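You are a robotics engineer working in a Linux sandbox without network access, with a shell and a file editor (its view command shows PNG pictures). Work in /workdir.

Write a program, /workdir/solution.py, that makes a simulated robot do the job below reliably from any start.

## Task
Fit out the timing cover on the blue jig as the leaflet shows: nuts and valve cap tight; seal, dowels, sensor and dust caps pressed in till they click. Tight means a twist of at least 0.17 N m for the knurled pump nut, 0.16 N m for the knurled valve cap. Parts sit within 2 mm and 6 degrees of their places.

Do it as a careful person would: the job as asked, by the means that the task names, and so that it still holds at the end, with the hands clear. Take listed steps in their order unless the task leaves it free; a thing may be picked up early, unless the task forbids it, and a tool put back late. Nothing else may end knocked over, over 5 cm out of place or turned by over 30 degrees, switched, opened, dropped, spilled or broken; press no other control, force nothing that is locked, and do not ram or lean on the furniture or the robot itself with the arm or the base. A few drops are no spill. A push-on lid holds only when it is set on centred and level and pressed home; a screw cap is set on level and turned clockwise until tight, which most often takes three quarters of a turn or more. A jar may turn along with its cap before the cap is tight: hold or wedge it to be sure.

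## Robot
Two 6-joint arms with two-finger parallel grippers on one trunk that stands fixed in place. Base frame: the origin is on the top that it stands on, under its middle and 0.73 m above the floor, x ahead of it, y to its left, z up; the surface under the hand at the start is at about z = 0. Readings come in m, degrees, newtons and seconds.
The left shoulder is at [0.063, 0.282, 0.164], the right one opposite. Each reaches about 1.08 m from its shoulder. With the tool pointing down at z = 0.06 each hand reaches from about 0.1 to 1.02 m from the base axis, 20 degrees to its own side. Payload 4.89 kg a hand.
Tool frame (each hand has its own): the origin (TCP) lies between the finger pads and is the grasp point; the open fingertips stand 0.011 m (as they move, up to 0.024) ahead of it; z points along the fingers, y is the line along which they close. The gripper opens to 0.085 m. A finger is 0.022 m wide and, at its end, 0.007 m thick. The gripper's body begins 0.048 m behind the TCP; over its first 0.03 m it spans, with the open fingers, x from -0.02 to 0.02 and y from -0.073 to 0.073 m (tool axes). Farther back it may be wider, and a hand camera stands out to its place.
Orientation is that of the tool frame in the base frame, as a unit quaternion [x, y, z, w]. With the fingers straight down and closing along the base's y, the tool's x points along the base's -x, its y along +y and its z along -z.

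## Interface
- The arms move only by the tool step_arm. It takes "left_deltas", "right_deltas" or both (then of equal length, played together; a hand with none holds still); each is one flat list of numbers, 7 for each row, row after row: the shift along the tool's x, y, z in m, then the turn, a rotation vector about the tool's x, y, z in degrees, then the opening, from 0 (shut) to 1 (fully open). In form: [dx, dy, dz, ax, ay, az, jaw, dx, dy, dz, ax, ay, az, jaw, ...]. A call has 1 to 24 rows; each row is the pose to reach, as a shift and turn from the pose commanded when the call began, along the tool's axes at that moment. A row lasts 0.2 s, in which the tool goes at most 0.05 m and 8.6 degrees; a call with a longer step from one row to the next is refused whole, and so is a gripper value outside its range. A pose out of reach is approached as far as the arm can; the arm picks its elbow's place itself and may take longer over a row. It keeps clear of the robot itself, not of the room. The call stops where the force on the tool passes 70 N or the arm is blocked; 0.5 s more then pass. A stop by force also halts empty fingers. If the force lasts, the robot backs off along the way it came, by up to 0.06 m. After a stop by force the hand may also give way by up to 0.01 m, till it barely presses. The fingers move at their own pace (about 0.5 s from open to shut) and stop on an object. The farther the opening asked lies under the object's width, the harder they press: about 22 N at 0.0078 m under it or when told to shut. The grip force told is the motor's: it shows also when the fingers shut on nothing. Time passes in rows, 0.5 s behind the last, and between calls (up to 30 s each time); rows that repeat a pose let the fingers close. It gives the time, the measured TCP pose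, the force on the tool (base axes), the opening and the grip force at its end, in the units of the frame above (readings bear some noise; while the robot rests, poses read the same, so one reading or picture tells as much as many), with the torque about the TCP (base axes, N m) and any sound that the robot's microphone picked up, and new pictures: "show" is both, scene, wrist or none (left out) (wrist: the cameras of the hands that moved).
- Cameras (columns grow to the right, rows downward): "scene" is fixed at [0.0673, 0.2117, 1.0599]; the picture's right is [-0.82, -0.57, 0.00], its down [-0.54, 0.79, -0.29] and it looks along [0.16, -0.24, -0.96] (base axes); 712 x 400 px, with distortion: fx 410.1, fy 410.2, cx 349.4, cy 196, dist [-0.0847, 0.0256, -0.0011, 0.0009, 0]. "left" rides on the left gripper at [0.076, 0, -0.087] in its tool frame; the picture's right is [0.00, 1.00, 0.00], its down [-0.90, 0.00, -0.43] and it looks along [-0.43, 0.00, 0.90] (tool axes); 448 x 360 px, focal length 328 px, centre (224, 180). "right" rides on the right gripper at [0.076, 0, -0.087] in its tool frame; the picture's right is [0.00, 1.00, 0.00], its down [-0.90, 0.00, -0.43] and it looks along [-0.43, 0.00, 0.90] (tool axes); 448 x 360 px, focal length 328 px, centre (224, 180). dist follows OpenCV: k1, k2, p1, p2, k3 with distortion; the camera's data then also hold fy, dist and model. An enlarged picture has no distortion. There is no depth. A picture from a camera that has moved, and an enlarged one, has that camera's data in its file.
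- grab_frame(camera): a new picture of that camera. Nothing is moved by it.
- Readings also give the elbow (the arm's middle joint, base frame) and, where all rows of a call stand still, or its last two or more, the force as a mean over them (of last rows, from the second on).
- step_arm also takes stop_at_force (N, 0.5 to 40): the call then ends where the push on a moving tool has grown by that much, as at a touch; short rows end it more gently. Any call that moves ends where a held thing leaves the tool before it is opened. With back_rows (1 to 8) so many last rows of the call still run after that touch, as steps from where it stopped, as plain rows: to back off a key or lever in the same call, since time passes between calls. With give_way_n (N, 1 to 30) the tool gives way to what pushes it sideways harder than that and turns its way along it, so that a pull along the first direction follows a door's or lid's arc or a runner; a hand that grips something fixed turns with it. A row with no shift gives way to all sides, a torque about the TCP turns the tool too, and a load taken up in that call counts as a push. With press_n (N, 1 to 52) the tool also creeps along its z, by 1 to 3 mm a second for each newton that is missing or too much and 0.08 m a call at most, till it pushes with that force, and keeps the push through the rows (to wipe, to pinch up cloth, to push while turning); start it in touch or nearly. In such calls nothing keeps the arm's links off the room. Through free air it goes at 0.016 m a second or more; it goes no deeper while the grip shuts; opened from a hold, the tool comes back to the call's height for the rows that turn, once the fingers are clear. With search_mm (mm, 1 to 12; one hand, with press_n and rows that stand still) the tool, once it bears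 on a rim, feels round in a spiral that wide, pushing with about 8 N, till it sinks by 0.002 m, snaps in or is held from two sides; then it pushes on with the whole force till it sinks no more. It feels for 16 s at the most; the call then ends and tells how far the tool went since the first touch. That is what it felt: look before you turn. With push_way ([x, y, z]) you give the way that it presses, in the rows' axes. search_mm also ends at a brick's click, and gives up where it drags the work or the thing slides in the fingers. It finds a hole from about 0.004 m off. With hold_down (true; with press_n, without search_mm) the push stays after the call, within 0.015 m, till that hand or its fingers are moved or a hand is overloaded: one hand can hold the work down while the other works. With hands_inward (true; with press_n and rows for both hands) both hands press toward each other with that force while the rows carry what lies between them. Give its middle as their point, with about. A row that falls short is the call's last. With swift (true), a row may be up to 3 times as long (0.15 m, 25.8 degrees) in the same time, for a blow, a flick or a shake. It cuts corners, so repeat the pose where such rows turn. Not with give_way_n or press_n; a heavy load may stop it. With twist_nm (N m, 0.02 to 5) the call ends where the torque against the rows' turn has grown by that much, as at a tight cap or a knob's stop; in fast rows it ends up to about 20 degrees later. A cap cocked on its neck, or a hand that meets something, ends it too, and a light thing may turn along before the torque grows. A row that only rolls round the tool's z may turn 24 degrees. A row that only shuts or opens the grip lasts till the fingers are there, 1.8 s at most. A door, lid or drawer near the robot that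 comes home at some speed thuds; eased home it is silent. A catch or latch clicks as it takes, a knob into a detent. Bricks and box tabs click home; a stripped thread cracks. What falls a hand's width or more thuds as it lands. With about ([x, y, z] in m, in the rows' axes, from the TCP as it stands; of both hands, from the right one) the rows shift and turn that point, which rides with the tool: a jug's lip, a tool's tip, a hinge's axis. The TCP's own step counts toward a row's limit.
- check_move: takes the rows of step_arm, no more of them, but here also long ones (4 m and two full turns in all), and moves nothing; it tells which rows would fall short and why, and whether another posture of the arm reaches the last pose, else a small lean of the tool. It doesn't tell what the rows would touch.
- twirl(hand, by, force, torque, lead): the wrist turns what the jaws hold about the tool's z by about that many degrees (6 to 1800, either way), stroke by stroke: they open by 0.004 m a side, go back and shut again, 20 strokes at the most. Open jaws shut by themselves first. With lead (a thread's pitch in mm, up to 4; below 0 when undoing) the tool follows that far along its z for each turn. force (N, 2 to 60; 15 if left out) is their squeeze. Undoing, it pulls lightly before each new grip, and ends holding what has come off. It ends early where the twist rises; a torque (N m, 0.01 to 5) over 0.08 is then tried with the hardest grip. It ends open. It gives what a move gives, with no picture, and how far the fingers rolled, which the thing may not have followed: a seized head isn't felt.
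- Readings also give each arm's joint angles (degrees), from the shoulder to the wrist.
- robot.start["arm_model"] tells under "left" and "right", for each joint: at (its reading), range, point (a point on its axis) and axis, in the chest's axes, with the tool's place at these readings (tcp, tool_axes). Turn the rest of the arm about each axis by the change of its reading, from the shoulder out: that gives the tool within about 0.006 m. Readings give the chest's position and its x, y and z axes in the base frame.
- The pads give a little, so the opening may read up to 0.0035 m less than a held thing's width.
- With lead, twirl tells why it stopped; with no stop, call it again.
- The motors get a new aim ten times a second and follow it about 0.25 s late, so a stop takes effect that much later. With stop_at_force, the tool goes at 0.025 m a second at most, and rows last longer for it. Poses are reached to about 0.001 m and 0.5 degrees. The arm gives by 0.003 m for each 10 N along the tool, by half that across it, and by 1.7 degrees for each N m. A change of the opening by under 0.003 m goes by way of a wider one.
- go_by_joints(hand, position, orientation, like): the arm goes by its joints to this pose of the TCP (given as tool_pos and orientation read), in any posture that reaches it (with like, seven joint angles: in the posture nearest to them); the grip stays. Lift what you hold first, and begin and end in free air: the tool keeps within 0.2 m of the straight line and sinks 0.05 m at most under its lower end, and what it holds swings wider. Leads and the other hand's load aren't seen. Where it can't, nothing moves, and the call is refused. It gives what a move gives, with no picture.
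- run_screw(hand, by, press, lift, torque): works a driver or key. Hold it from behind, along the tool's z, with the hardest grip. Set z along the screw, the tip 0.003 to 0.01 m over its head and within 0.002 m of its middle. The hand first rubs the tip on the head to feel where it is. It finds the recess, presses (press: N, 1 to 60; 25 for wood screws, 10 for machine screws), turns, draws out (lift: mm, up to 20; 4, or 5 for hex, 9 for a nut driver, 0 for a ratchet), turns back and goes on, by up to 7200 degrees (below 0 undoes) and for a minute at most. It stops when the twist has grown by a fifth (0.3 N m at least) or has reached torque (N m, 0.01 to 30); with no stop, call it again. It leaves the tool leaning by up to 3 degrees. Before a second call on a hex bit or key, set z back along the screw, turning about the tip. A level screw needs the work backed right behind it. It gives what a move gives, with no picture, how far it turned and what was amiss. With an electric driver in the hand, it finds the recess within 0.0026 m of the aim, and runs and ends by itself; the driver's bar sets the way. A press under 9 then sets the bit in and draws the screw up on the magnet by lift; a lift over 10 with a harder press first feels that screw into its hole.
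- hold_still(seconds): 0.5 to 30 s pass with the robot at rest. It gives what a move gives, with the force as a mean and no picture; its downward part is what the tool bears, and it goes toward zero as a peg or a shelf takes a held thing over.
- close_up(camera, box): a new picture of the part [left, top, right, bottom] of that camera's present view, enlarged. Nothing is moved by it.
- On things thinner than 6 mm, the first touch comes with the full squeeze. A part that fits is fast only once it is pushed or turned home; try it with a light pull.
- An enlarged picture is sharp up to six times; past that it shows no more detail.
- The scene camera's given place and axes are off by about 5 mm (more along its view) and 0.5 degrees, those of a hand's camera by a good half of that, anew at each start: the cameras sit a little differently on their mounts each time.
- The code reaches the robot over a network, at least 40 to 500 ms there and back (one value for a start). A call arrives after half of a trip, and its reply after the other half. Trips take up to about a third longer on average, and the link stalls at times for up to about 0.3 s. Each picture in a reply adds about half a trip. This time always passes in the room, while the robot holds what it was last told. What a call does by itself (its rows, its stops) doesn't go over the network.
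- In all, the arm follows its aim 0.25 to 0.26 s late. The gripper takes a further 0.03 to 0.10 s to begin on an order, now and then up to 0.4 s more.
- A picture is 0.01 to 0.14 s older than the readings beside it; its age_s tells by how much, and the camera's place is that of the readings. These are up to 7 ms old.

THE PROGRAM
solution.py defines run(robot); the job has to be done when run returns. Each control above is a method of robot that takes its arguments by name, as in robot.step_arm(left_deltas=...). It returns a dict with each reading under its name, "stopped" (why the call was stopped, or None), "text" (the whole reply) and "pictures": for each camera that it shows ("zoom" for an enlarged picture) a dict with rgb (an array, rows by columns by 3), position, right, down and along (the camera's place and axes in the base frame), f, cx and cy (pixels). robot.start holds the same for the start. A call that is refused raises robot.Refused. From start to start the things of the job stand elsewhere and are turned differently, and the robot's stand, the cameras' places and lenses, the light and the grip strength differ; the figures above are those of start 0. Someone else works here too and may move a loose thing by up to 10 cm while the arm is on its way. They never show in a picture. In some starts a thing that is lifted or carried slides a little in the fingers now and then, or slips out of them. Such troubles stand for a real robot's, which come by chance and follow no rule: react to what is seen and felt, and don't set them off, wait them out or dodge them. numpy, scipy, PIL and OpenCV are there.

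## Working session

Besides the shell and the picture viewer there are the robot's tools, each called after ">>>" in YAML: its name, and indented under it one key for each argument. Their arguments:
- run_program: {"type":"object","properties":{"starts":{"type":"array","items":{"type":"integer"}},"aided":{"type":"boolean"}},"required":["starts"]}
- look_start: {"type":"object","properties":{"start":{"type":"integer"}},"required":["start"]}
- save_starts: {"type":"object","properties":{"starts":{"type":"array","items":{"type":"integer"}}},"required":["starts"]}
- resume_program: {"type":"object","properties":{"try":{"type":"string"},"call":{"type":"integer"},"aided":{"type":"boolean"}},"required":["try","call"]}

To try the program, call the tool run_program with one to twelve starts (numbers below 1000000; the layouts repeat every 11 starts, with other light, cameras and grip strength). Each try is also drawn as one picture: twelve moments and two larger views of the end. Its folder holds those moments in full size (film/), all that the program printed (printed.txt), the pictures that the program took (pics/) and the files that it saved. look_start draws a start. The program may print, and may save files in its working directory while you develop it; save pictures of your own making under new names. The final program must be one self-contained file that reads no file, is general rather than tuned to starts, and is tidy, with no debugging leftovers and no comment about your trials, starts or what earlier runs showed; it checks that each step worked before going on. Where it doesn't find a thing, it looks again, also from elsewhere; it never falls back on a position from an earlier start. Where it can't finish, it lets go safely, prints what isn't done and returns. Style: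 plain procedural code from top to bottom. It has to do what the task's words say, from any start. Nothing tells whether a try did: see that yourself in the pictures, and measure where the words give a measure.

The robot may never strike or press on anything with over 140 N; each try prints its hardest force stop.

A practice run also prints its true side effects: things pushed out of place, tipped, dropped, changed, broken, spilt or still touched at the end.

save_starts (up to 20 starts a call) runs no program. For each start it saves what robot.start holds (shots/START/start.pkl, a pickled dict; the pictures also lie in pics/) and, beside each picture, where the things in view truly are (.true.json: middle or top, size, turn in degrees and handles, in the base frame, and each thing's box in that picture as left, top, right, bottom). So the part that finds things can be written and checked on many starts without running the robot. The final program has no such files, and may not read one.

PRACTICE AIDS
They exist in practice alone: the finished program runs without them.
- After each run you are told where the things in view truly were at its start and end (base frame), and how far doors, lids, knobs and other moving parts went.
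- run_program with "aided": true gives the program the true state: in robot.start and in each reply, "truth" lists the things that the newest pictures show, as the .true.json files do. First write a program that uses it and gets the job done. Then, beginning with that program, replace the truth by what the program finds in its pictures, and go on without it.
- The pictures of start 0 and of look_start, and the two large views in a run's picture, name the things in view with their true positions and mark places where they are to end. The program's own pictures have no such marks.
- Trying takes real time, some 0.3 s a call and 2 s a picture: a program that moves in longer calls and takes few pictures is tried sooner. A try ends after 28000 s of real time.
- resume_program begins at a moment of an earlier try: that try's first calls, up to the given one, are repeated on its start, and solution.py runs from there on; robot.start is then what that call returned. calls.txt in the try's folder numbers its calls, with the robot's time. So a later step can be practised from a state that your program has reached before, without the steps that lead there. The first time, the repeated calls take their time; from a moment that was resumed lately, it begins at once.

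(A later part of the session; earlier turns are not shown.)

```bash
    between = 0.25 * (after - before)[best] / np.maximum((2 * here - before - after)[best], 1e-9)
    return offsets[1:-1][best[1]] + np.clip(between, -0.25, 0.25), marks[best]


def edge_equations(patch, points, runs, reach):
    """For each piece: its miss in pixels, that miss's weight, and the pixels gained for each metre that it moves."""
    pixels, normals, lengths = drawn(patch, points, runs)
    misses, clarity = nearest_edges(patch, pixels, normals, reach)
    local = moved(inverse(patch["camera"]), points)
    slopes = np.column_stack([normals, -(normals * local[:, :2]).sum(1) / local[:, 2]]) * patch["f"] / local[:, 2:]
    weights = clarity ** 2 * np.minimum(lengths, 4) / 4 / (1 + (2 * misses / reach) ** 2)
    return misses, weights, slopes @ patch["camera"][:3, :3].T


def fit_pose(name, pose, patches, heights, reaches, prior=None):
    """Moves a pose till the part's edges lie on those in the pictures.

    The prior is a pose and a matrix that turns the departure from it (shift, turn) into standard deviations.
    Each picture may be off sideways by a little on its own.
    """
    size = 6 + 3 * len(patches)
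    for reach in reaches:
        middle = middle_of(name, pose)
        normal = np.diag([(8 * MM) ** -2] * 3 + [0.25 ** -2] * 3 + [(0.1 * MM) ** -2] * (size - 6))
        right = np.zeros(size)
        for k, patch in enumerate(patches):
            points, runs, outline = edges_in_view(name, pose, patch)
            misses, weights, slopes = edge_equations(patch, points, runs, reach)
            weights *= in_sight(patch, points, heights) * np.where(outline, 1, 0.4)
            rows = np.zeros((len(points), size))
            rows[:, :6] = np.hstack([slopes, np.cross(points - middle, slopes)])
            rows[:, 6 + 3 * k:9 + 3 * k] = slopes
            normal += (rows.T * weights) @ rows
            right += (rows.T * weights) @ misses
        if prior:
            departure = np.r_[middle - middle_of(name, prior[0]), rotation_of(pose @ inverse(prior[0]))]
            normal[:6, :6] += prior[1].T @ prior[1]
            right[:6] -= prior[1].T @ prior[1] @ departure
        step = np.linalg.solve(normal, right)
        pose = shift(step[:3]) @ about(middle, spin(step[3:6])) @ pose
    return pose


def likeness(name, pose, patches, heights):
    """How well the pictures bear out a part at a pose: about 1 for the part itself, under 0.5 for chance."""
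    sums = np.zeros(6)
    for patch in patches:
        points, runs, outline = edges_in_view(name, pose, patch)
        pixels, normals, lengths = drawn(patch, points, runs)
        misses, clarity = nearest_edges(patch, pixels, normals, 2)
        hits, shown = clarity * np.exp(-(misses / 1.3) ** 2), lengths * in_sight(patch, points, heights)
        faces = faces_in_view(name, pose, patch, 300)
        faces = faces[in_sight(patch, faces, heights)]
        tint = sample(colour_match(patch, PARTS[name]["colour"]), project(patch, faces))
        sums += [shown @ (hits * outline), shown @ ((hits - 0.3) * ~outline), shown @ outline, lengths @ outline,
                 tint.sum(), len(tint)]
    found, detail, shown, whole, tinted, faces = sums
    shown = max(shown, 0.3 * whole, 1)
    return (found + 0.2 * detail) / shown * min(0.3 + tinted / max(faces, 1), 1)


def attitudes(name):
    """The ways in which a part may lie, as turns from its upright pose."""
    part = PARTS[name]
    yaws = range(0, part["repeat"], 10) if "repeat" in part else [0]
    tilts = [(0, 1), (17, 6), (33, 10), (52, 14), (70, 18), (90, 20), (110, 18), (150, 10), (165, 6), (180, 1)]
    if part.get("repeat") == 360:
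        tilts = [(0, 1), (18, 5), (180, 1)]
    elif part.get("reversible"):
        tilts = tilts[:6]
    return [turn(np.r_[axis, 0], tilt) @ turn(Z, yaw)
            for tilt, count in tilts for axis in circle(0, 0, 1, count) for yaw in yaws]


def rough_poses(name, view, spot, spread, count):
    """The best few poses of a part near a spot, from sliding its drawings over one picture."""
    shape = shape_of(name)
    patch = patch_of(view, spot, spread + 1.2 * shape["radius"], shape["radius"] / 18)
    if patch is None:
        return []
    slide = int(spread / patch["grain"]) + 1
    bins = np.float32(doubled(circle(0, 0, 1, 16)[:8]))
    layers = cv2.GaussianBlur(cv2.dilate(np.maximum(patch["marks"] @ bins.T, 0) ** 2, np.ones((3, 3))), (0, 0), 0.8)
    layers = np.dstack([layers - 0.5 * layers.mean(2, keepdims=True), colour_match(patch, PARTS[name]["colour"])])
    layers = np.pad(np.moveaxis(layers, 2, 0) * patch["open"], [(0, 0)] + [(2 * slide + 1,) * 2] * 2)
    windows = np.lib.stride_tricks.sliding_window_view(layers, (2 * slide + 1,) * 2, axis=(1, 2))
    limit, found = np.array(windows.shape[2:0:-1]) - 1, []
    for attitude in attitudes(name):
        pose = shift(spot) @ attitude @ shift(-shape["middle"])
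        points, runs, outline = edges_in_view(name, pose, patch)
        pixels, normals, lengths = drawn(patch, points, runs)
        share = np.cumsum(lengths * np.where(outline, 1, 0.2))
        chosen = np.searchsorted(share, (np.arange(64) + 0.5) / 64 * share[-1])
        x, y = np.clip(np.rint(pixels[chosen]).astype(int) + slide + 1, 0, limit).T
        scores = windows[(doubled(normals[chosen]) @ bins.T).argmax(1), y, x].mean(0)
        faces = project(patch, faces_in_view(name, pose, patch, 80))
        x, y = np.clip(np.rint(faces).astype(int) + slide + 1, 0, limit).T
        scores = (scores + 0.1) * np.minimum(0.3 + windows[8, y, x].sum(0) / max(len(x), 1), 1)
        row, column = np.unravel_index(scores.argmax(), scores.shape)
        aside = patch["camera"][:3, :2] @ (column - slide, row - slide) * patch["grain"]
        found.append((scores.max() + 0.04 * (abs(attitude[2, 2]) > 0.999), shift(aside) @ pose))
    poses = []
    for _, pose in sorted(found, key=lambda entry: -entry[0]):
        if len(poses) < count and not any(is_alike(name, pose, other, 5 * MM, 35) for other in poses):
            poses.append(pose)
    return poses


def is_alike(name, a, b, apart, degrees):
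    axes = (0, 2) if PARTS[name].get("repeat") == 360 else (2,)
    return (distance(middle_of(name, a), middle_of(name, b)) < apart
            and all(angle_between(a[:3, k], b[:3, k]) < degrees for k in axes))


def hover_of(name, pose, heights):
    """How far a part floats over the height map (below zero: sinks into it), forgiving a little at steps."""
    points = moved(pose, shape_of(name)["surface"][:600])
    gaps = [gap_under(heights, points + offset) for offset in level_points(circle(0, 0, 3, 6), 0)]
    return float(np.clip(0, min(gaps), max(gaps)))


def locate(name, views, heights, spot, spread, fine):
    """The best pose of a part that rests near a spot, and its likeness."""
    shape = shape_of(name)
    around = spot + level_points(circle(0, 0, shape["radius"] / MM, 8), 10)
    shown = [(in_sight(view, around, heights).mean() - distance(view["camera"][:3, 3], spot), k)
             for k, view in enumerate(views) if in_sight(view, around, heights).mean() > 0.4]
    views = [views[k] for _, k in sorted(shown, reverse=True)[:3]]
    extent = spread + shape["radius"] + 20 * MM
    coarse = patches_of(views, spot, extent, shape["radius"] / 25)
    sharp = patches_of(views, spot, extent, shape["radius"] / 70) if fine else coarse
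    best = (0.0, shift(spot))
    for view in views[:2]:
        for pose in rough_poses(name, view, spot, spread, 4 if fine else 2):
            ray = unit(middle_of(name, pose) - view["camera"][:3, 3])
            slid = [shift(ray * k * MM) @ pose for k in range(-45, 46, 3)]
            pose = next((other for other in slid if hover_of(name, other, heights) < 1.5 * MM), pose)
            pose = fit_pose(name, pose, coarse, heights, (6, 5, 4, 3, 2, 2))
            if fine:
                pose = fit_pose(name, pose, sharp, heights, (4, 3, 2, 2, 1.5))
            unrest = max(abs(hover_of(name, pose, heights)) - 3 * MM, 0)
            score = likeness(name, pose, sharp, heights) - min(unrest / (60 * MM), 0.15)
            if score > best[0]:
                best = (score, pose)
    return best


# ------------------------------------------------------------------------------------------ the jig and the boards

def mosaic(views, images, z, cell):
    """What the images show on the level z, as a map; NaN where no view reaches."""
    points = map_points(blank_map(cell) + z, cell)
    total, count = blank_map(cell), blank_map(cell)
    for view, image in zip(views, images):
        pixels = project(view, points)
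        total += sample(image * view["open"], pixels)
        count += sample(view["open"], pixels)
    return np.where(count > 0.5, total / np.maximum(count, 0.5), np.nan).astype(np.float32)


def best_placement(evidence, cell, figures, yaws):
    """The pose at which some weighted outlines gather the most evidence, and the share of the most possible."""
    half = int(max(np.linalg.norm(outline, axis=1).max() for outline, _ in figures) * MM / cell) + 1
    best = (-np.inf, None)
    for yaw in yaws:
        kernel = np.zeros((2 * half + 1,) * 2, np.float32)
        for outline, weight in figures:
            corners = moved(turn(Z, yaw), level_points(outline, 0))[:, 1::-1] / cell + half
            cv2.fillPoly(kernel, [np.int32(corners * 16)], weight, shift=4)
        scores = cv2.filter2D(np.nan_to_num(evidence), -1, kernel / abs(kernel).sum(), borderType=cv2.BORDER_CONSTANT)
        if scores.max() > best[0]:
            place = MAP_CORNER + np.array(np.unravel_index(scores.argmax(), scores.shape)) * cell
            best = (scores.max(), shift(np.r_[place, 0]) @ turn(Z, yaw))
    return best


def pieces_of(rings):
    """Middles and runs of the pieces of some closed rings."""
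    starts, ends = np.vstack(rings), np.vstack([np.roll(ring, -1, axis=0) for ring in rings])
    return (starts + ends) / 2, ends - starts


def fit_flat(pose, rings, views, reaches):
    """Slides and turns level outlines on the bench till they lie on the edges in the pictures."""
    points, runs = pieces_of(rings)
    patches = patches_of(views, pose[:3, 3], 0.3, 1.3 * MM)
    for reach in reaches:
        normal, right = np.diag([0.02 ** -2, 0.02 ** -2, 0.1 ** -2]), np.zeros(3)
        for patch in patches:
            placed = moved(pose, points)
            misses, weights, slopes = edge_equations(patch, placed, runs @ pose[:3, :3].T, reach)
            weights *= sample(patch["open"], project(patch, placed))
            rows = np.column_stack([slopes[:, :2], np.cross(placed - pose[:3, 3], slopes)[:, 2]])
            normal += (rows.T * weights) @ rows
            right += (rows.T * weights) @ misses
        step = np.linalg.solve(normal, right)
        pose = shift(np.r_[step[:2], 0]) @ pose @ spin(Z * step[2])
    return pose


def boss_rings():
    return [level_points(circle(x, y, radius, 20 + 2 * int(radius)), top)
            for x, y, top, *radii in BOSSES for radius in radii]


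def find_cover(views):
    """The cover's pose from the blue that the jig shows around it, or None."""
    blue = mosaic(views, [colour_match(view, "blue") for view in views], 20 * MM, 5 * MM)
    frame = np.array(JIG) + 25 * np.sign(JIG)
    share, pose = best_placement(2 * blue - 1, 5 * MM, [(frame, -0.5), (JIG, 1), (COVER, -0.5)], range(0, 360, 3))
    if share < 0.5:
        return None
    pose = fit_flat(pose, [level_points(subdivided(JIG, 5), JIG_TOP), level_points(subdivided(COVER, 5), COVER_TOP)],
                    views, (8, 6, 4))
    return fit_flat(pose, boss_rings(), views, (4, 3, 3, 2))


def find_boards(views, cover):
    """The poses of the pale boards beside the jig."""
    pale = [np.clip(np.log((view["rgb"] / view["grey"]).min(2) + 0.01) / 0.15 - 1.6, -1, 1) for view in views]
    evidence = mosaic(views, pale, BOARD_TOP * MM, 5 * MM)
    points = map_points(blank_map(5 * MM), 5 * MM)
    boards = []
    while len(boards) < 3:
        evidence[ground_map(cover, boards)[cells_of(points)] > 0] = -1
        frame = np.array(BOARD) + 20 * np.sign(BOARD)
        share, pose = best_placement(evidence, 5 * MM, [(frame, -2), (BOARD, 1)], range(0, 180, 3))
        if share < 0.5:
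            break
        boards.append(fit_flat(pose, [level_points(subdivided(BOARD, 5), BOARD_TOP)], views, (6, 4, 3, 2, 2)))
    return boards


def fit_lens(lens, cover, views):
    """Adjusts a camera's mounting and the cover's pose together; also gives the share of the cover's edges met."""
    points, runs = pieces_of(boss_rings())
    mount, scale, share = lens["mount"], lens["scale"], 0.0
    firmness = np.array([1, 1, 0.2 * MM, 0.0005, 0.0005, 1] + [1 * MM] * 3 + [0.002] * 3 + [0.0005]) ** -2.0
    for grain, reach in [(1.2, 5), (1.2, 4), (1.2, 3), (1.2, 3), (1.2, 2), (0.6, 3), (0.6, 2), (0.3, 2), (0.3, 1.5)]:
        error = inverse(MOUNT) @ mount
        departure = np.r_[0, 0, cover[2, 3], np.cross(Z, cover[:3, 2]), error[:3, 3], rotation_of(error), scale - 1]
        normal, right, met = np.diag(firmness), -firmness * departure, []
        placed = moved(cover, points)
        posed = [dict(view, camera=view["tool"] @ mount, f=view["given f"] * scale) for view in views]
        for patch in patches_of(posed, moved(cover, Z * COVER_TOP * MM), 0.4, grain * MM):
            misses, weights, slopes = edge_equations(patch, placed, runs @ cover[:3, :3].T, reach)
            shown = sample(patch["open"], project(patch, placed)) > 0.99
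            local, local_slopes = moved(inverse(patch["camera"]), placed), slopes @ patch["camera"][:3, :3]
            rows = np.column_stack([slopes, np.cross(placed - cover[:3, 3], slopes), -local_slopes,
                                    -np.cross(local, local_slopes), (local_slopes * local)[:, :2].sum(1)])
            normal += (rows.T * weights * shown) @ rows
            right += (rows.T * weights * shown) @ misses
            met.extend(((abs(misses) < 1) & (weights > 0.02))[shown])
        step = np.linalg.solve(normal, right)
        cover = shift(step[:3]) @ about(cover[:3, 3], spin(step[3:6])) @ cover
        mount, scale, share = mount @ shift(step[6:9]) @ spin(step[9:12]), scale + step[12], sum(met) / max(len(met), 1)
    return dict(lens, mount=mount, scale=scale), cover, share


# ------------------------------------------------------------------------------------------------ spotting parts

def busy_spots(views, heights, wanted):
    """Places near the wanted points where the pictures show edges that the height map does not explain."""
    cell = 2 * MM
    ground = heights[::2, ::2]
    region = blank_map(cell)
    region[cells_of(wanted, cell)] = 1
    smooth = cv2.morphologyEx(ground, cv2.MORPH_GRADIENT, np.ones((5, 5))) < 1 * MM
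    chosen = (cv2.dilate(region, np.ones((21, 21))) > 0) & smooth
    points = map_points(ground, cell)[chosen]
    total, count = np.zeros(len(points)), np.zeros(len(points))
    for view in views:
        patch = patch_of(view, moved(view["camera"], 0.4 * Z), 1.0, 0.1 * MM)
        busy = (patch["marks"] ** 2).sum(2) ** 2
        for batch in np.array_split(np.arange(len(points)), len(points) // 20000 + 1):
            shown = in_sight(patch, points[batch] - 2 * MM * Z, heights)
            total[batch] += shown * sample(busy, project(patch, points[batch]))
            count[batch] += shown
    heat = blank_map(cell)
    heat[chosen] = total / np.maximum(count, 1)
    heat = cv2.GaussianBlur(heat, (0, 0), 4)
    peaks = (heat == cv2.dilate(heat, np.ones((13, 13)))) & (heat > 0.04)
    return map_points(ground + 12 * MM, cell)[peaks][np.argsort(-heat[peaks])[:70]]


def spot_parts(names, views, heights, wanted):
    """Every likely sighting of the named parts near the wanted points, the likeliest first."""
    found = []
    for spot in busy_spots(views, heights, wanted):
        if any(other["score"] > 0.8 and covers(other, spot, 8 * MM) for other in found):
            continue
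        patches = [patch for patch in patches_of(views, spot, 18 * MM, MM) if patch["open"].mean() > 0.5]
        for name in names:
            if any((colour_match(patch, PARTS[name]["colour"]) * patch["open"]).mean() > 0.02 for patch in patches):
                score, pose = locate(name, views, heights, spot, 10 * MM + 0.7 * shape_of(name)["radius"], False)
                if score > 0.45:
                    found.append(dict(name=name, pose=pose, score=score))
    kept = []
    for part in sorted(found, key=lambda part: -part["score"] - 3 * shape_of(part["name"])["radius"]):
        if not any(overlap(part, other) for other in kept):
            kept.append(part)
    return kept


def covers(part, point, margin):
    """Whether a part lies within a margin of a point, seen from above."""
    points = moved(part["pose"], shape_of(part["name"])["surface"][:500])
    return np.linalg.norm((points - point)[:, :2], axis=1).min() < margin


def overlap(a, b):
    """Whether two sightings claim much the same piece of the bench."""
    hulls = [cv2.convexHull(np.float32(moved(part["pose"], shape_of(part["name"])["surface"][:500])[:, :2] / MM))
             for part in (a, b)]
    return cv2.intersectConvexConvex(*hulls)[0] > 0.3 * min(cv2.contourArea(hull) for hull in hulls)


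EOF
```

```text
[(171, 3), (171, -17), (129, -26), (69, -103), (58, -152), (-21, -198), (-55, -198), (-75, -168), (-90, -99), (-130, -99), (-152, -55), (-152, -10), (-116, 7), (-67, 67), (-39, 118), (-35, 158)]
[(183, 173), (-163, -208), (-146, -190), (-147, 156), (165, -189)]
[(-43, -76), (-41, -178), (-61, -71), (-64, -160), (-71, -60), (-138, -69)]
```

```bash
cd /workdir && ls && ls src dev runs && cat src/10_head.py
```

```text
dev
pics
runs
shots
solution.py
src
start0
dev:
ba0.py
ba1.npy
ba1.py
collect1.py
collect2.py
collect3.py
he17.npy
he9.npy
kin.py
rec.py
util.py

runs:
002_start2
003_start17
003_start9
004_start0
004_start1
004_start10
004_start3
004_start4
004_start5
005_start17
006_start17

src:
10_head.py
30_vision.py
"""Fits out the timing cover on the blue jig, in the order of its leaflet.

The hand cameras find the jig and are calibrated on the cover's own features. Each part is then found by its shape
and colour, stood upright if need be, carried to its seat, set in, pressed or screwed home, and checked.
Poses are 4 x 4 matrices in the base frame, in metres; the tables of dimensions are in millimetres.
"""
import functools
import itertools
import math

import cv2
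import numpy as np
from scipy import ndimage
from scipy.spatial.transform import Rotation

MM = 0.001
X, Y, Z = np.eye(3)

# The robot. The figures are those of the right arm; the left one is its mirror image.
HANDS = ("right", "left")
MIRROR = {"right": np.eye(4), "left": np.diag([1.0, -1.0, 1.0, 1.0])}
SHOULDER = np.array([0.06, -0.42, 0.164])
UPPER_ARM, FOREARM, WRIST_ASIDE, WRIST_AHEAD, TOOL_LENGTH = 0.425, 0.392, 0.134, 0.1, 0.242
JOINT_RANGE = np.radians([(-150, 150), (-90, 100), (14, 161), (-60, 268), (25, 155), (-170, 170)])
PARKED = np.radians([-80, -20, 105, 85, 90, 0])
POST = np.array([(0, 0, 0.02, 0.055), (0, 0, 0.07, 0.05), (0, 0, 0.12, 0.05)]
                + [(-0.04 - 0.015 * k, 0, 0.12 + 0.05 * k, 0.04) for k in range(12)])
FULL_WIDTH = 0.085
DOWN = np.diag([-1.0, 1.0, -1.0, 1.0])
MOUNT = np.array([[0, -0.90283, -0.43, 0.0764], [1, 0, 0, 0], [0, -0.43, 0.90283, -0.0866], [0, 0, 0, 1]])
FOCAL, PICTURE = 327.7, np.array([448, 360])

# The work station, measured from the point of the bench under the cover's crank bore.
JIG = [(-162, -207), (182, -207), (182, 173), (-162, 173)]
COVER = [(170, 3), (170, -17), (129, -26), (69, -103), (58, -152), (-21, -198), (-55, -198), (-75, -168),
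         (-90, -99), (-130, -99), (-152, -55), (-152, -10), (-116, 7), (-68, 67), (-39, 117), (-36, 157)]
BOLT_BOSSES = [(158, -7), (118, -19), (88, -60), (57, -98), (-34, -185), (-61, -168), (-83, -89), (-122, -86),
               (-108, -4), (-57, 58), (-26, 139), (30, 94), (98, 45), (-98, -50)]
BOSSES = [(x, y, 40.6, 8.7, 4.05) for x, y in BOLT_BOSSES] + [  # x, y, top, outer radius, inner radius
    (0, 0, 42.2, 50, 42.5), (0, -142, 43.2, 34, 27.3), (-130, -30, 51, 12.6, 10.4), (108, 22, 51, 12.9, 8.8),
    (99, -36, 50.7, 11.1, 6.3), (2, 112, 50.7, 11.1, 6.3), (52, -76, 50.8, 12, 7.4), (-102, -82, 50.8, 12, 7.4)]
STUMPS = [(47, -145, 43, 9.5), (-30, -108, 43, 9.5), (47, -145, 63.5, 3), (-30, -108, 63.5, 3),  # x, y, top, radius
          (32, 60, 42.5, 7.5), (-32, 60, 42.5, 7.5), (32, 60, 59, 3.5), (-32, 60, 59, 3.5), (-130, -30, 41, 17),
          (-95, -12, 34, 10), (76, 88, 34, 6.5), (104, -75, 34, 6.5), (-58, 100, 34, 6.5), (-92, -142, 34, 6.5),
          (-144, -189, 14, 7), (-144, 155, 14, 7), (164, -189, 14, 7), (164, 155, 14, 7)]
JIG_TOP, COVER_FLOOR, COVER_TOP, DISH_TOP, DISH_RADIUS = 12, 22, 40.6, 36, 84
LEAFLET_FOOT, LEAFLET_RUN, LEAFLET_TOP, LEAFLET_SIDES, WALL = 190, 135, 270, (-232, 198), 400
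BENCH_SIDES = (-560, 580)
BOARD, BOARD_TOP = [(-140, -80), (140, -80), (140, 80), (-140, 80)], 15

# Maps of the bench have rows along x and columns along y.
MAP_CORNER, MAP_SIZE = np.array([-0.3, -1.4]), np.array([1.3, 2.8])

# Colours as ranges of ln(red / green), ln(green / blue) and ln(brightness / that of the bench).
COLOURS = {
    "red": [(0.85, 9), (-0.5, 0.6), (-9, 9)],
    "brown": [(0.45, 1.2), (0.05, 0.7), (-9, 9)],
    "yellow": [(0.12, 0.7), (0.5, 9), (-9, 9)],
    "green": [(-9, -0.3), (0.1, 9), (-9, 9)],
    "blue": [(-9, -0.25), (-9, -0.35), (-9, 9)],
    "black": [(-0.25, 0.25), (-0.25, 0.25), (-9, -0.55)],
    "steel": [(-0.2, 0.1), (-0.25, 0.1), (-0.8, 9)],
}

# The parts, each with its foot at z = 0.
#   profile: its turned outline (radius, z), from the foot up the outside
#   band:    width, lowest and highest z of the stretch that the fingers hold
#   tips:    where the fingertips should end when they come from above
#   travel:  how far it goes in after it has met the mouth of its seat
#   drop:    how much of that it may go by itself, where the fingers cannot follow
#   fix:     how it is made fast
PARTS = {
    "crank seal": dict(
        colour="brown", band=(49, 10.5, 30), tips=12, travel=10, drop=0, fix="press",
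        profile=[(22, 0), (40.5, 0), (41.5, 1), (41.5, 9.2), (40.7, 10), (24.5, 10), (24.5, 30), (22, 30), (22, 0)]),
    "chain guide": dict(
        colour="yellow", band=(24.7, 0, 14), tips=3, travel=16, drop=3, fix="lay",
        plate=[(-43.7, -12.4), (43.7, -12.4), (46.2, -5), (40.8, 1.9), (31.2, 7), (16.8, 11.1), (0, 12.3),
               (-16.8, 11.1), (-31.2, 7), (-40.8, 1.9), (-46.2, -5)],
        thickness=14, holes=[(32, -3.4, 4.4), (-32, -3.4, 4.4)], repeat=360, azimuths=(0, 180)),
    "pump liner": dict(
        colour="steel", band=(53.2, 1, 17), tips=7, travel=18, drop=14, fix="lay", reversible=True,
        profile=[(22, 0), (25.6, 0), (26.6, 1), (26.6, 17), (25.6, 18), (22, 18), (21, 17), (21, 1), (22, 0)]),
    "pump rotor": dict(
        colour="steel", band=(13.8, 18, 42), tips=24, travel=18, drop=0, fix="lay",
        plate=[((18.3 - 1.7 * math.cos(9 * a)) * math.cos(a), (18.3 - 1.7 * math.cos(9 * a)) * math.sin(a))
               for a in np.radians(np.arange(0, 360, 4))],
        thickness=17.5, repeat=40, profile=[(8, 17.5), (6.9, 17.5), (6.9, 42), (4.9, 44), (0, 44)]),
    "pump flange": dict(
        colour="steel", band=(25, 5.5, 17.5), tips=6.2, travel=25, drop=0, fix="lay",
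        plate=[(55.6, -0.2), (52.3, 4.3), (19.1, 26.3), (10, 30.9), (-30, 43.1), (-35.3, 41.3), (-38.6, 36.8),
               (-38.6, 31.2), (-30.9, -10), (-26.3, -19.1), (-19.1, -26.3), (-10, -30.9), (0, -32.5), (10, -30.9),
               (19.1, -27.4), (52.3, -10.3), (55.6, -5.8)],
        thickness=5, holes=[(47, -3, 3.8), (-30, 34, 3.8)], repeat=360,
        profile=[(13.5, 5), (12.5, 5), (12.5, 17.5), (12, 18), (8.4, 18), (7.6, 17.2), (7.6, 0), (8.6, 0)]),
    "pump nut": dict(
        colour="yellow", band=(25, 14.5, 25.2), tips=12, travel=15, drop=0, fix="screw", torque=0.17,
        profile=[(3.4, 0), (6.4, 0), (7, 0.6), (7, 14), (11.8, 14), (12.5, 14.7), (12.5, 25.2), (11.6, 26),
                 (3.9, 26), (3.4, 25.4), (3.4, 0)]),
    "valve piston": dict(
        colour="steel", band=(8.4, 11, 41), tips=30, travel=30, drop=8, fix="lay",
        profile=[(0, 0), (8.5, 0), (9.5, 1), (9.5, 10), (8.6, 11), (4.2, 11), (4.2, 40.6), (2.9, 42), (0, 42)]),
    "valve spring": dict(
        colour="green", band=(15.4, 1, 27), tips=17, travel=30, drop=14, fix="lay", reversible=True,
        profile=[(5.6, 0), (7, 0), (7.6, 0.8), (7.6, 27.2), (7, 28), (5.6, 28), (5.6, 0)]),
    "valve cap": dict(
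        colour="black", band=(35.6, 1, 24), tips=8, travel=10, drop=0, fix="screw", torque=0.16,
        profile=[(0, 22), (13.4, 22), (13.4, 0), (17, 0), (17.8, 0.8), (17.8, 20.5), (17.4, 23.8), (16.4, 25),
                 (0, 25)]),
    "dowel": dict(
        colour="blue", band=(11.6, 1, 24.4), tips=12.5, travel=10, drop=0, fix="press",
        profile=[(0, 0), (4.8, 0), (5.8, 1), (5.8, 9.8), (5.6, 10), (5.8, 10.2), (5.8, 24.4), (4.2, 26), (0, 26)]),
    "crank sensor": dict(
        colour="black", band=(19.6, 15, 33), tips=16.5, travel=10, drop=0, fix="press",
        profile=[(0, 0), (6.8, 0), (7.8, 1), (7.8, 10), (11.7, 10), (12.3, 10.6), (12.3, 14.4), (11.7, 15),
                 (9.8, 15), (9.8, 33), (7.8, 35), (5.8, 35), (5.8, 42.3), (5.1, 43), (0, 43)]),
    "dust cap": dict(
        colour="red", band=(21, 9.6, 21), tips=10.8, travel=9, drop=0, fix="press",
        profile=[(0, 0), (5.9, 0), (6.9, 1), (6.9, 9), (9.9, 9), (10.5, 9.6), (10.5, 21), (9.5, 22), (0, 22)]),
}

# The leaflet's steps: each part, the place of its foot on the cover, and the parts that must be in before it.
STEPS = [
    ("crank seal", (0, 0, 32), ()),
    ("chain guide", (0, 63.4, 42.5), ()),
    ("pump liner", (0, -142, 25), ()),
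    ("pump rotor", (0, -142, 25), ("pump liner",)),
    ("pump flange", (0, -142, 43), ("pump rotor",)),
    ("pump nut", (47, -145, 48), ("pump flange",)),
    ("pump nut", (-30, -108, 48), ("pump flange",)),
    ("valve piston", (-130, -30, 20), ()),
    ("valve spring", (-130, -30, 31), ("valve piston",)),
    ("valve cap", (-130, -30, 41), ("valve spring",)),
    ("dowel", (99, -36, 41), ()),
    ("dowel", (2, 112, 41), ()),
    ("crank sensor", (108, 22, 41), ()),
    ("dust cap", (52, -76, 42), ()),
    ("dust cap", (-102, -82, 42), ()),
]


# ---------------------------------------------------------------------------------------------------- geometry

def unit(vectors):
    vectors = np.asarray(vectors, float)
    return vectors / (np.linalg.norm(vectors, axis=-1, keepdims=True) + 1e-12)


def shift(offset):
    pose = np.eye(4)
    pose[:3, 3] = offset
    return pose


def spin(rotation_vector):
    pose = np.eye(4)
    pose[:3, :3] = cv2.Rodrigues(np.asarray(rotation_vector, float))[0]
    return pose


def turn(axis, degrees):
    return spin(unit(axis) * math.radians(degrees))


def inverse(pose):
    return np.linalg.inv(pose)


def moved(pose, points):
    return np.asarray(points) @ pose[:3, :3].T + pose[:3, 3]


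def rotation_of(pose):
    return Rotation.from_matrix(pose[:3, :3]).as_rotvec()


def about(point, motion):
    return shift(point) @ motion @ shift(-np.asarray(point))


def angle_between(a, b):
    return math.degrees(math.acos(np.clip(unit(a) @ unit(b), -1, 1)))


def swing(a, b):
    """The shortest turn that takes direction a to direction b."""
    axis = np.cross(a, b)
    return turn(axis if np.linalg.norm(axis) > 1e-9 else Y, angle_between(a, b))


def distance(a, b):
    return float(np.linalg.norm(np.asarray(a) - b))


def level_points(outline, z):
    """Points in metres from an outline and a height in millimetres."""
    return np.column_stack([outline, np.full(len(outline), z)]) * MM


def circle(x, y, radius, count=48):
    angles = np.arange(count) * 2 * math.pi / count
    return np.column_stack([x + radius * np.cos(angles), y + radius * np.sin(angles)])


def subdivided(outline, spacing):
    corners = np.array(outline, float)
    return np.vstack([np.linspace(a, b, math.ceil(distance(a, b) / spacing), endpoint=False)
                      for a, b in zip(corners, np.roll(corners, -1, axis=0))])


# ------------------------------------------------------------------------------------------------ part shapes

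def skins_of(part):
    """The part's surfaces, each a stack of closed rings of points."""
    skins = []
    if "plate" in part:
        plate, top = subdivided(part["plate"], 3), part["thickness"]
        skins.append([level_points(plate * size, z) for size, z in ((0, 0), (1, 0), (1, top), (0, top))])
        for x, y, r in part.get("holes", ()):
            skins.append([level_points(circle(x, y, r + lip, 24), z) for lip, z in ((1, top), (0, top), (0, 0), (1, 0))])
    if "profile" in part:
        profile = part["profile"]
        profile = profile + profile[1:2] if profile[0] == profile[-1] else profile
        skins.append([level_points(circle(0, 0, r), z) for r, z in profile])
    return [np.array(skin) for skin in skins]


def edges_of(skin):
    """Short pieces of a skin's edges; each row holds the middle, the run and the normals of the two faces."""
    ahead = np.roll(skin, -1, axis=1)
    normals = unit(np.cross(ahead[:-1] - skin[1:], ahead[1:] - skin[:-1]))
    rows = [np.stack([(skin + ahead)[1:-1] / 2, (ahead - skin)[1:-1], normals[:-1], normals[1:]], 2).reshape(-1, 4, 3)]
    for low, high, normal in zip(skin, skin[1:], normals):
        count = math.ceil(abs(high[0, 2] - low[0, 2]) / (1.5 * MM))
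        for k in range(count):
            run = (high - low) / count
            rows.append(np.stack([low + (k + 0.5) * run, run, normal, np.roll(normal, 1, axis=0)], 1))
    return np.vstack(rows)


@functools.cache
def shape_of(name):
    """The part's edges, its solid as voxels, and points on its surface with their normals."""
    skins, grain = skins_of(PARTS[name]), 0.5 * MM
    corners = np.vstack([skin.reshape(-1, 3) for skin in skins])
    low, high = corners.min(0) - 3.5 * grain, corners.max(0) + 4 * grain
    solid = np.zeros(np.ceil((high - low) / grain).astype(int), bool)
    for k, skin in itertools.product(range(solid.shape[2]), skins):
        z = low[2] + k * grain
        for a, b in zip(skin, skin[1:]):
            if (a[0, 2] < z) != (b[0, 2] < z):
                ring = (a + (b - a) * (z - a[0, 2]) / (b[0, 2] - a[0, 2]) - low) / grain
                layer = np.zeros(solid.shape[:2], np.uint8)
                solid[:, :, k] ^= cv2.fillPoly(layer, [np.int32(ring[:, 1::-1] * 16)], 1, shift=4) > 0
    core = ndimage.binary_erosion(solid)
    crust = np.random.default_rng(0).permutation(np.argwhere(solid & ~core))
    slopes = np.stack(np.gradient(ndimage.gaussian_filter(solid.astype(np.float32), 1)), -1)
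    edges = np.vstack([edges_of(skin) for skin in skins])
    height = corners[:, 2].max()
    return dict(edges=edges, creases=(edges[:, 2] * edges[:, 3]).sum(1) < 0.8, core=core, low=low, grain=grain,
                surface=low + crust * grain, normals=-unit(slopes[tuple(crust.T)]), height=height,
                middle=Z * height / 2, radius=np.linalg.norm(corners - Z * height / 2, axis=1).max())


def is_inside(shape, points):
    index = np.clip(np.rint((points - shape["low"]) / shape["grain"]).astype(int), 0, np.array(shape["core"].shape) - 1)
    return shape["core"][index[..., 0], index[..., 1], index[..., 2]]


def is_exposed(shape, points, eye):
    """Which points of a part the part itself does not hide from an eye in its own frame."""
    steps = np.arange(1.0 * MM, 2 * shape["radius"], 1.2 * MM)
    return ~is_inside(shape, points[:, None] + unit(eye - points)[:, None] * steps[:, None]).any(1)


def middle_of(name, pose):
    return moved(pose, shape_of(name)["middle"])


# ------------------------------------------------------------------------------------------------- height maps

def cells_of(points, cell=MM):
    index = ((np.asarray(points)[..., :2] - MAP_CORNER) / cell + 0.5).astype(int)
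    index = np.clip(index, 0, np.rint(MAP_SIZE / cell).astype(int) - 1)
    return index[..., 0], index[..., 1]


def blank_map(cell=MM):
    return np.zeros(np.rint(MAP_SIZE / cell).astype(int), np.float32)


def map_points(heights, cell):
    rows, columns = np.indices(heights.shape)
    return np.stack([MAP_CORNER[0] + rows * cell, MAP_CORNER[1] + columns * cell, heights], -1)


def paint(heights, pose, outline, top):
    rows, columns = cells_of(moved(pose, level_points(outline, 0)))
    cv2.fillPoly(heights, [np.column_stack([columns, rows]).astype(np.int32)], top * MM)


def ground_map(cover, boards):
    """Heights of all that is not a part: boards, jig, cover, leaflet, wall and the stations to either side."""
    heights = blank_map()
    for board in boards:
        paint(heights, board, BOARD, BOARD_TOP)
    paint(heights, cover, JIG, JIG_TOP)
    paint(heights, cover, COVER, COVER_TOP)
    heights[cv2.erode(heights, np.ones((11, 11))) > COVER_FLOOR * MM] = COVER_FLOOR * MM
    paint(heights, cover, circle(0, 0, DISH_RADIUS), DISH_TOP)
    for x, y, top, radius, *_ in sorted(BOSSES + STUMPS, key=lambda boss: boss[2]):
        paint(heights, cover, circle(x, y, radius), top)
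    x, y, _ = np.moveaxis(moved(inverse(cover), map_points(heights, MM)) / MM, -1, 0)
    beyond = (y < BENCH_SIDES[0] - 20) | (y > BENCH_SIDES[1] + 100)
    sloped = (x > LEAFLET_FOOT) & (beyond | (y > LEAFLET_SIDES[0]) & (y < LEAFLET_SIDES[1]))
    heights[sloped] = np.minimum((x[sloped] - LEAFLET_FOOT) / LEAFLET_RUN, 1) * LEAFLET_TOP * MM + 5 * MM
    heights[beyond] = np.maximum(heights[beyond], np.where(abs(y[beyond]) > 720, 0.12, 0.045))
    heights[x > WALL] = 2.0
    return heights


def with_parts(heights, parts):
    heights = heights.copy()
    for part in parts:
        points = moved(part["pose"], shape_of(part["name"])["surface"])
        np.maximum.at(heights, cells_of(points), points[:, 2].astype(np.float32))
    return heights


def gap_under(heights, points):
    return float((points[..., 2] - heights[cells_of(points)]).min())
```

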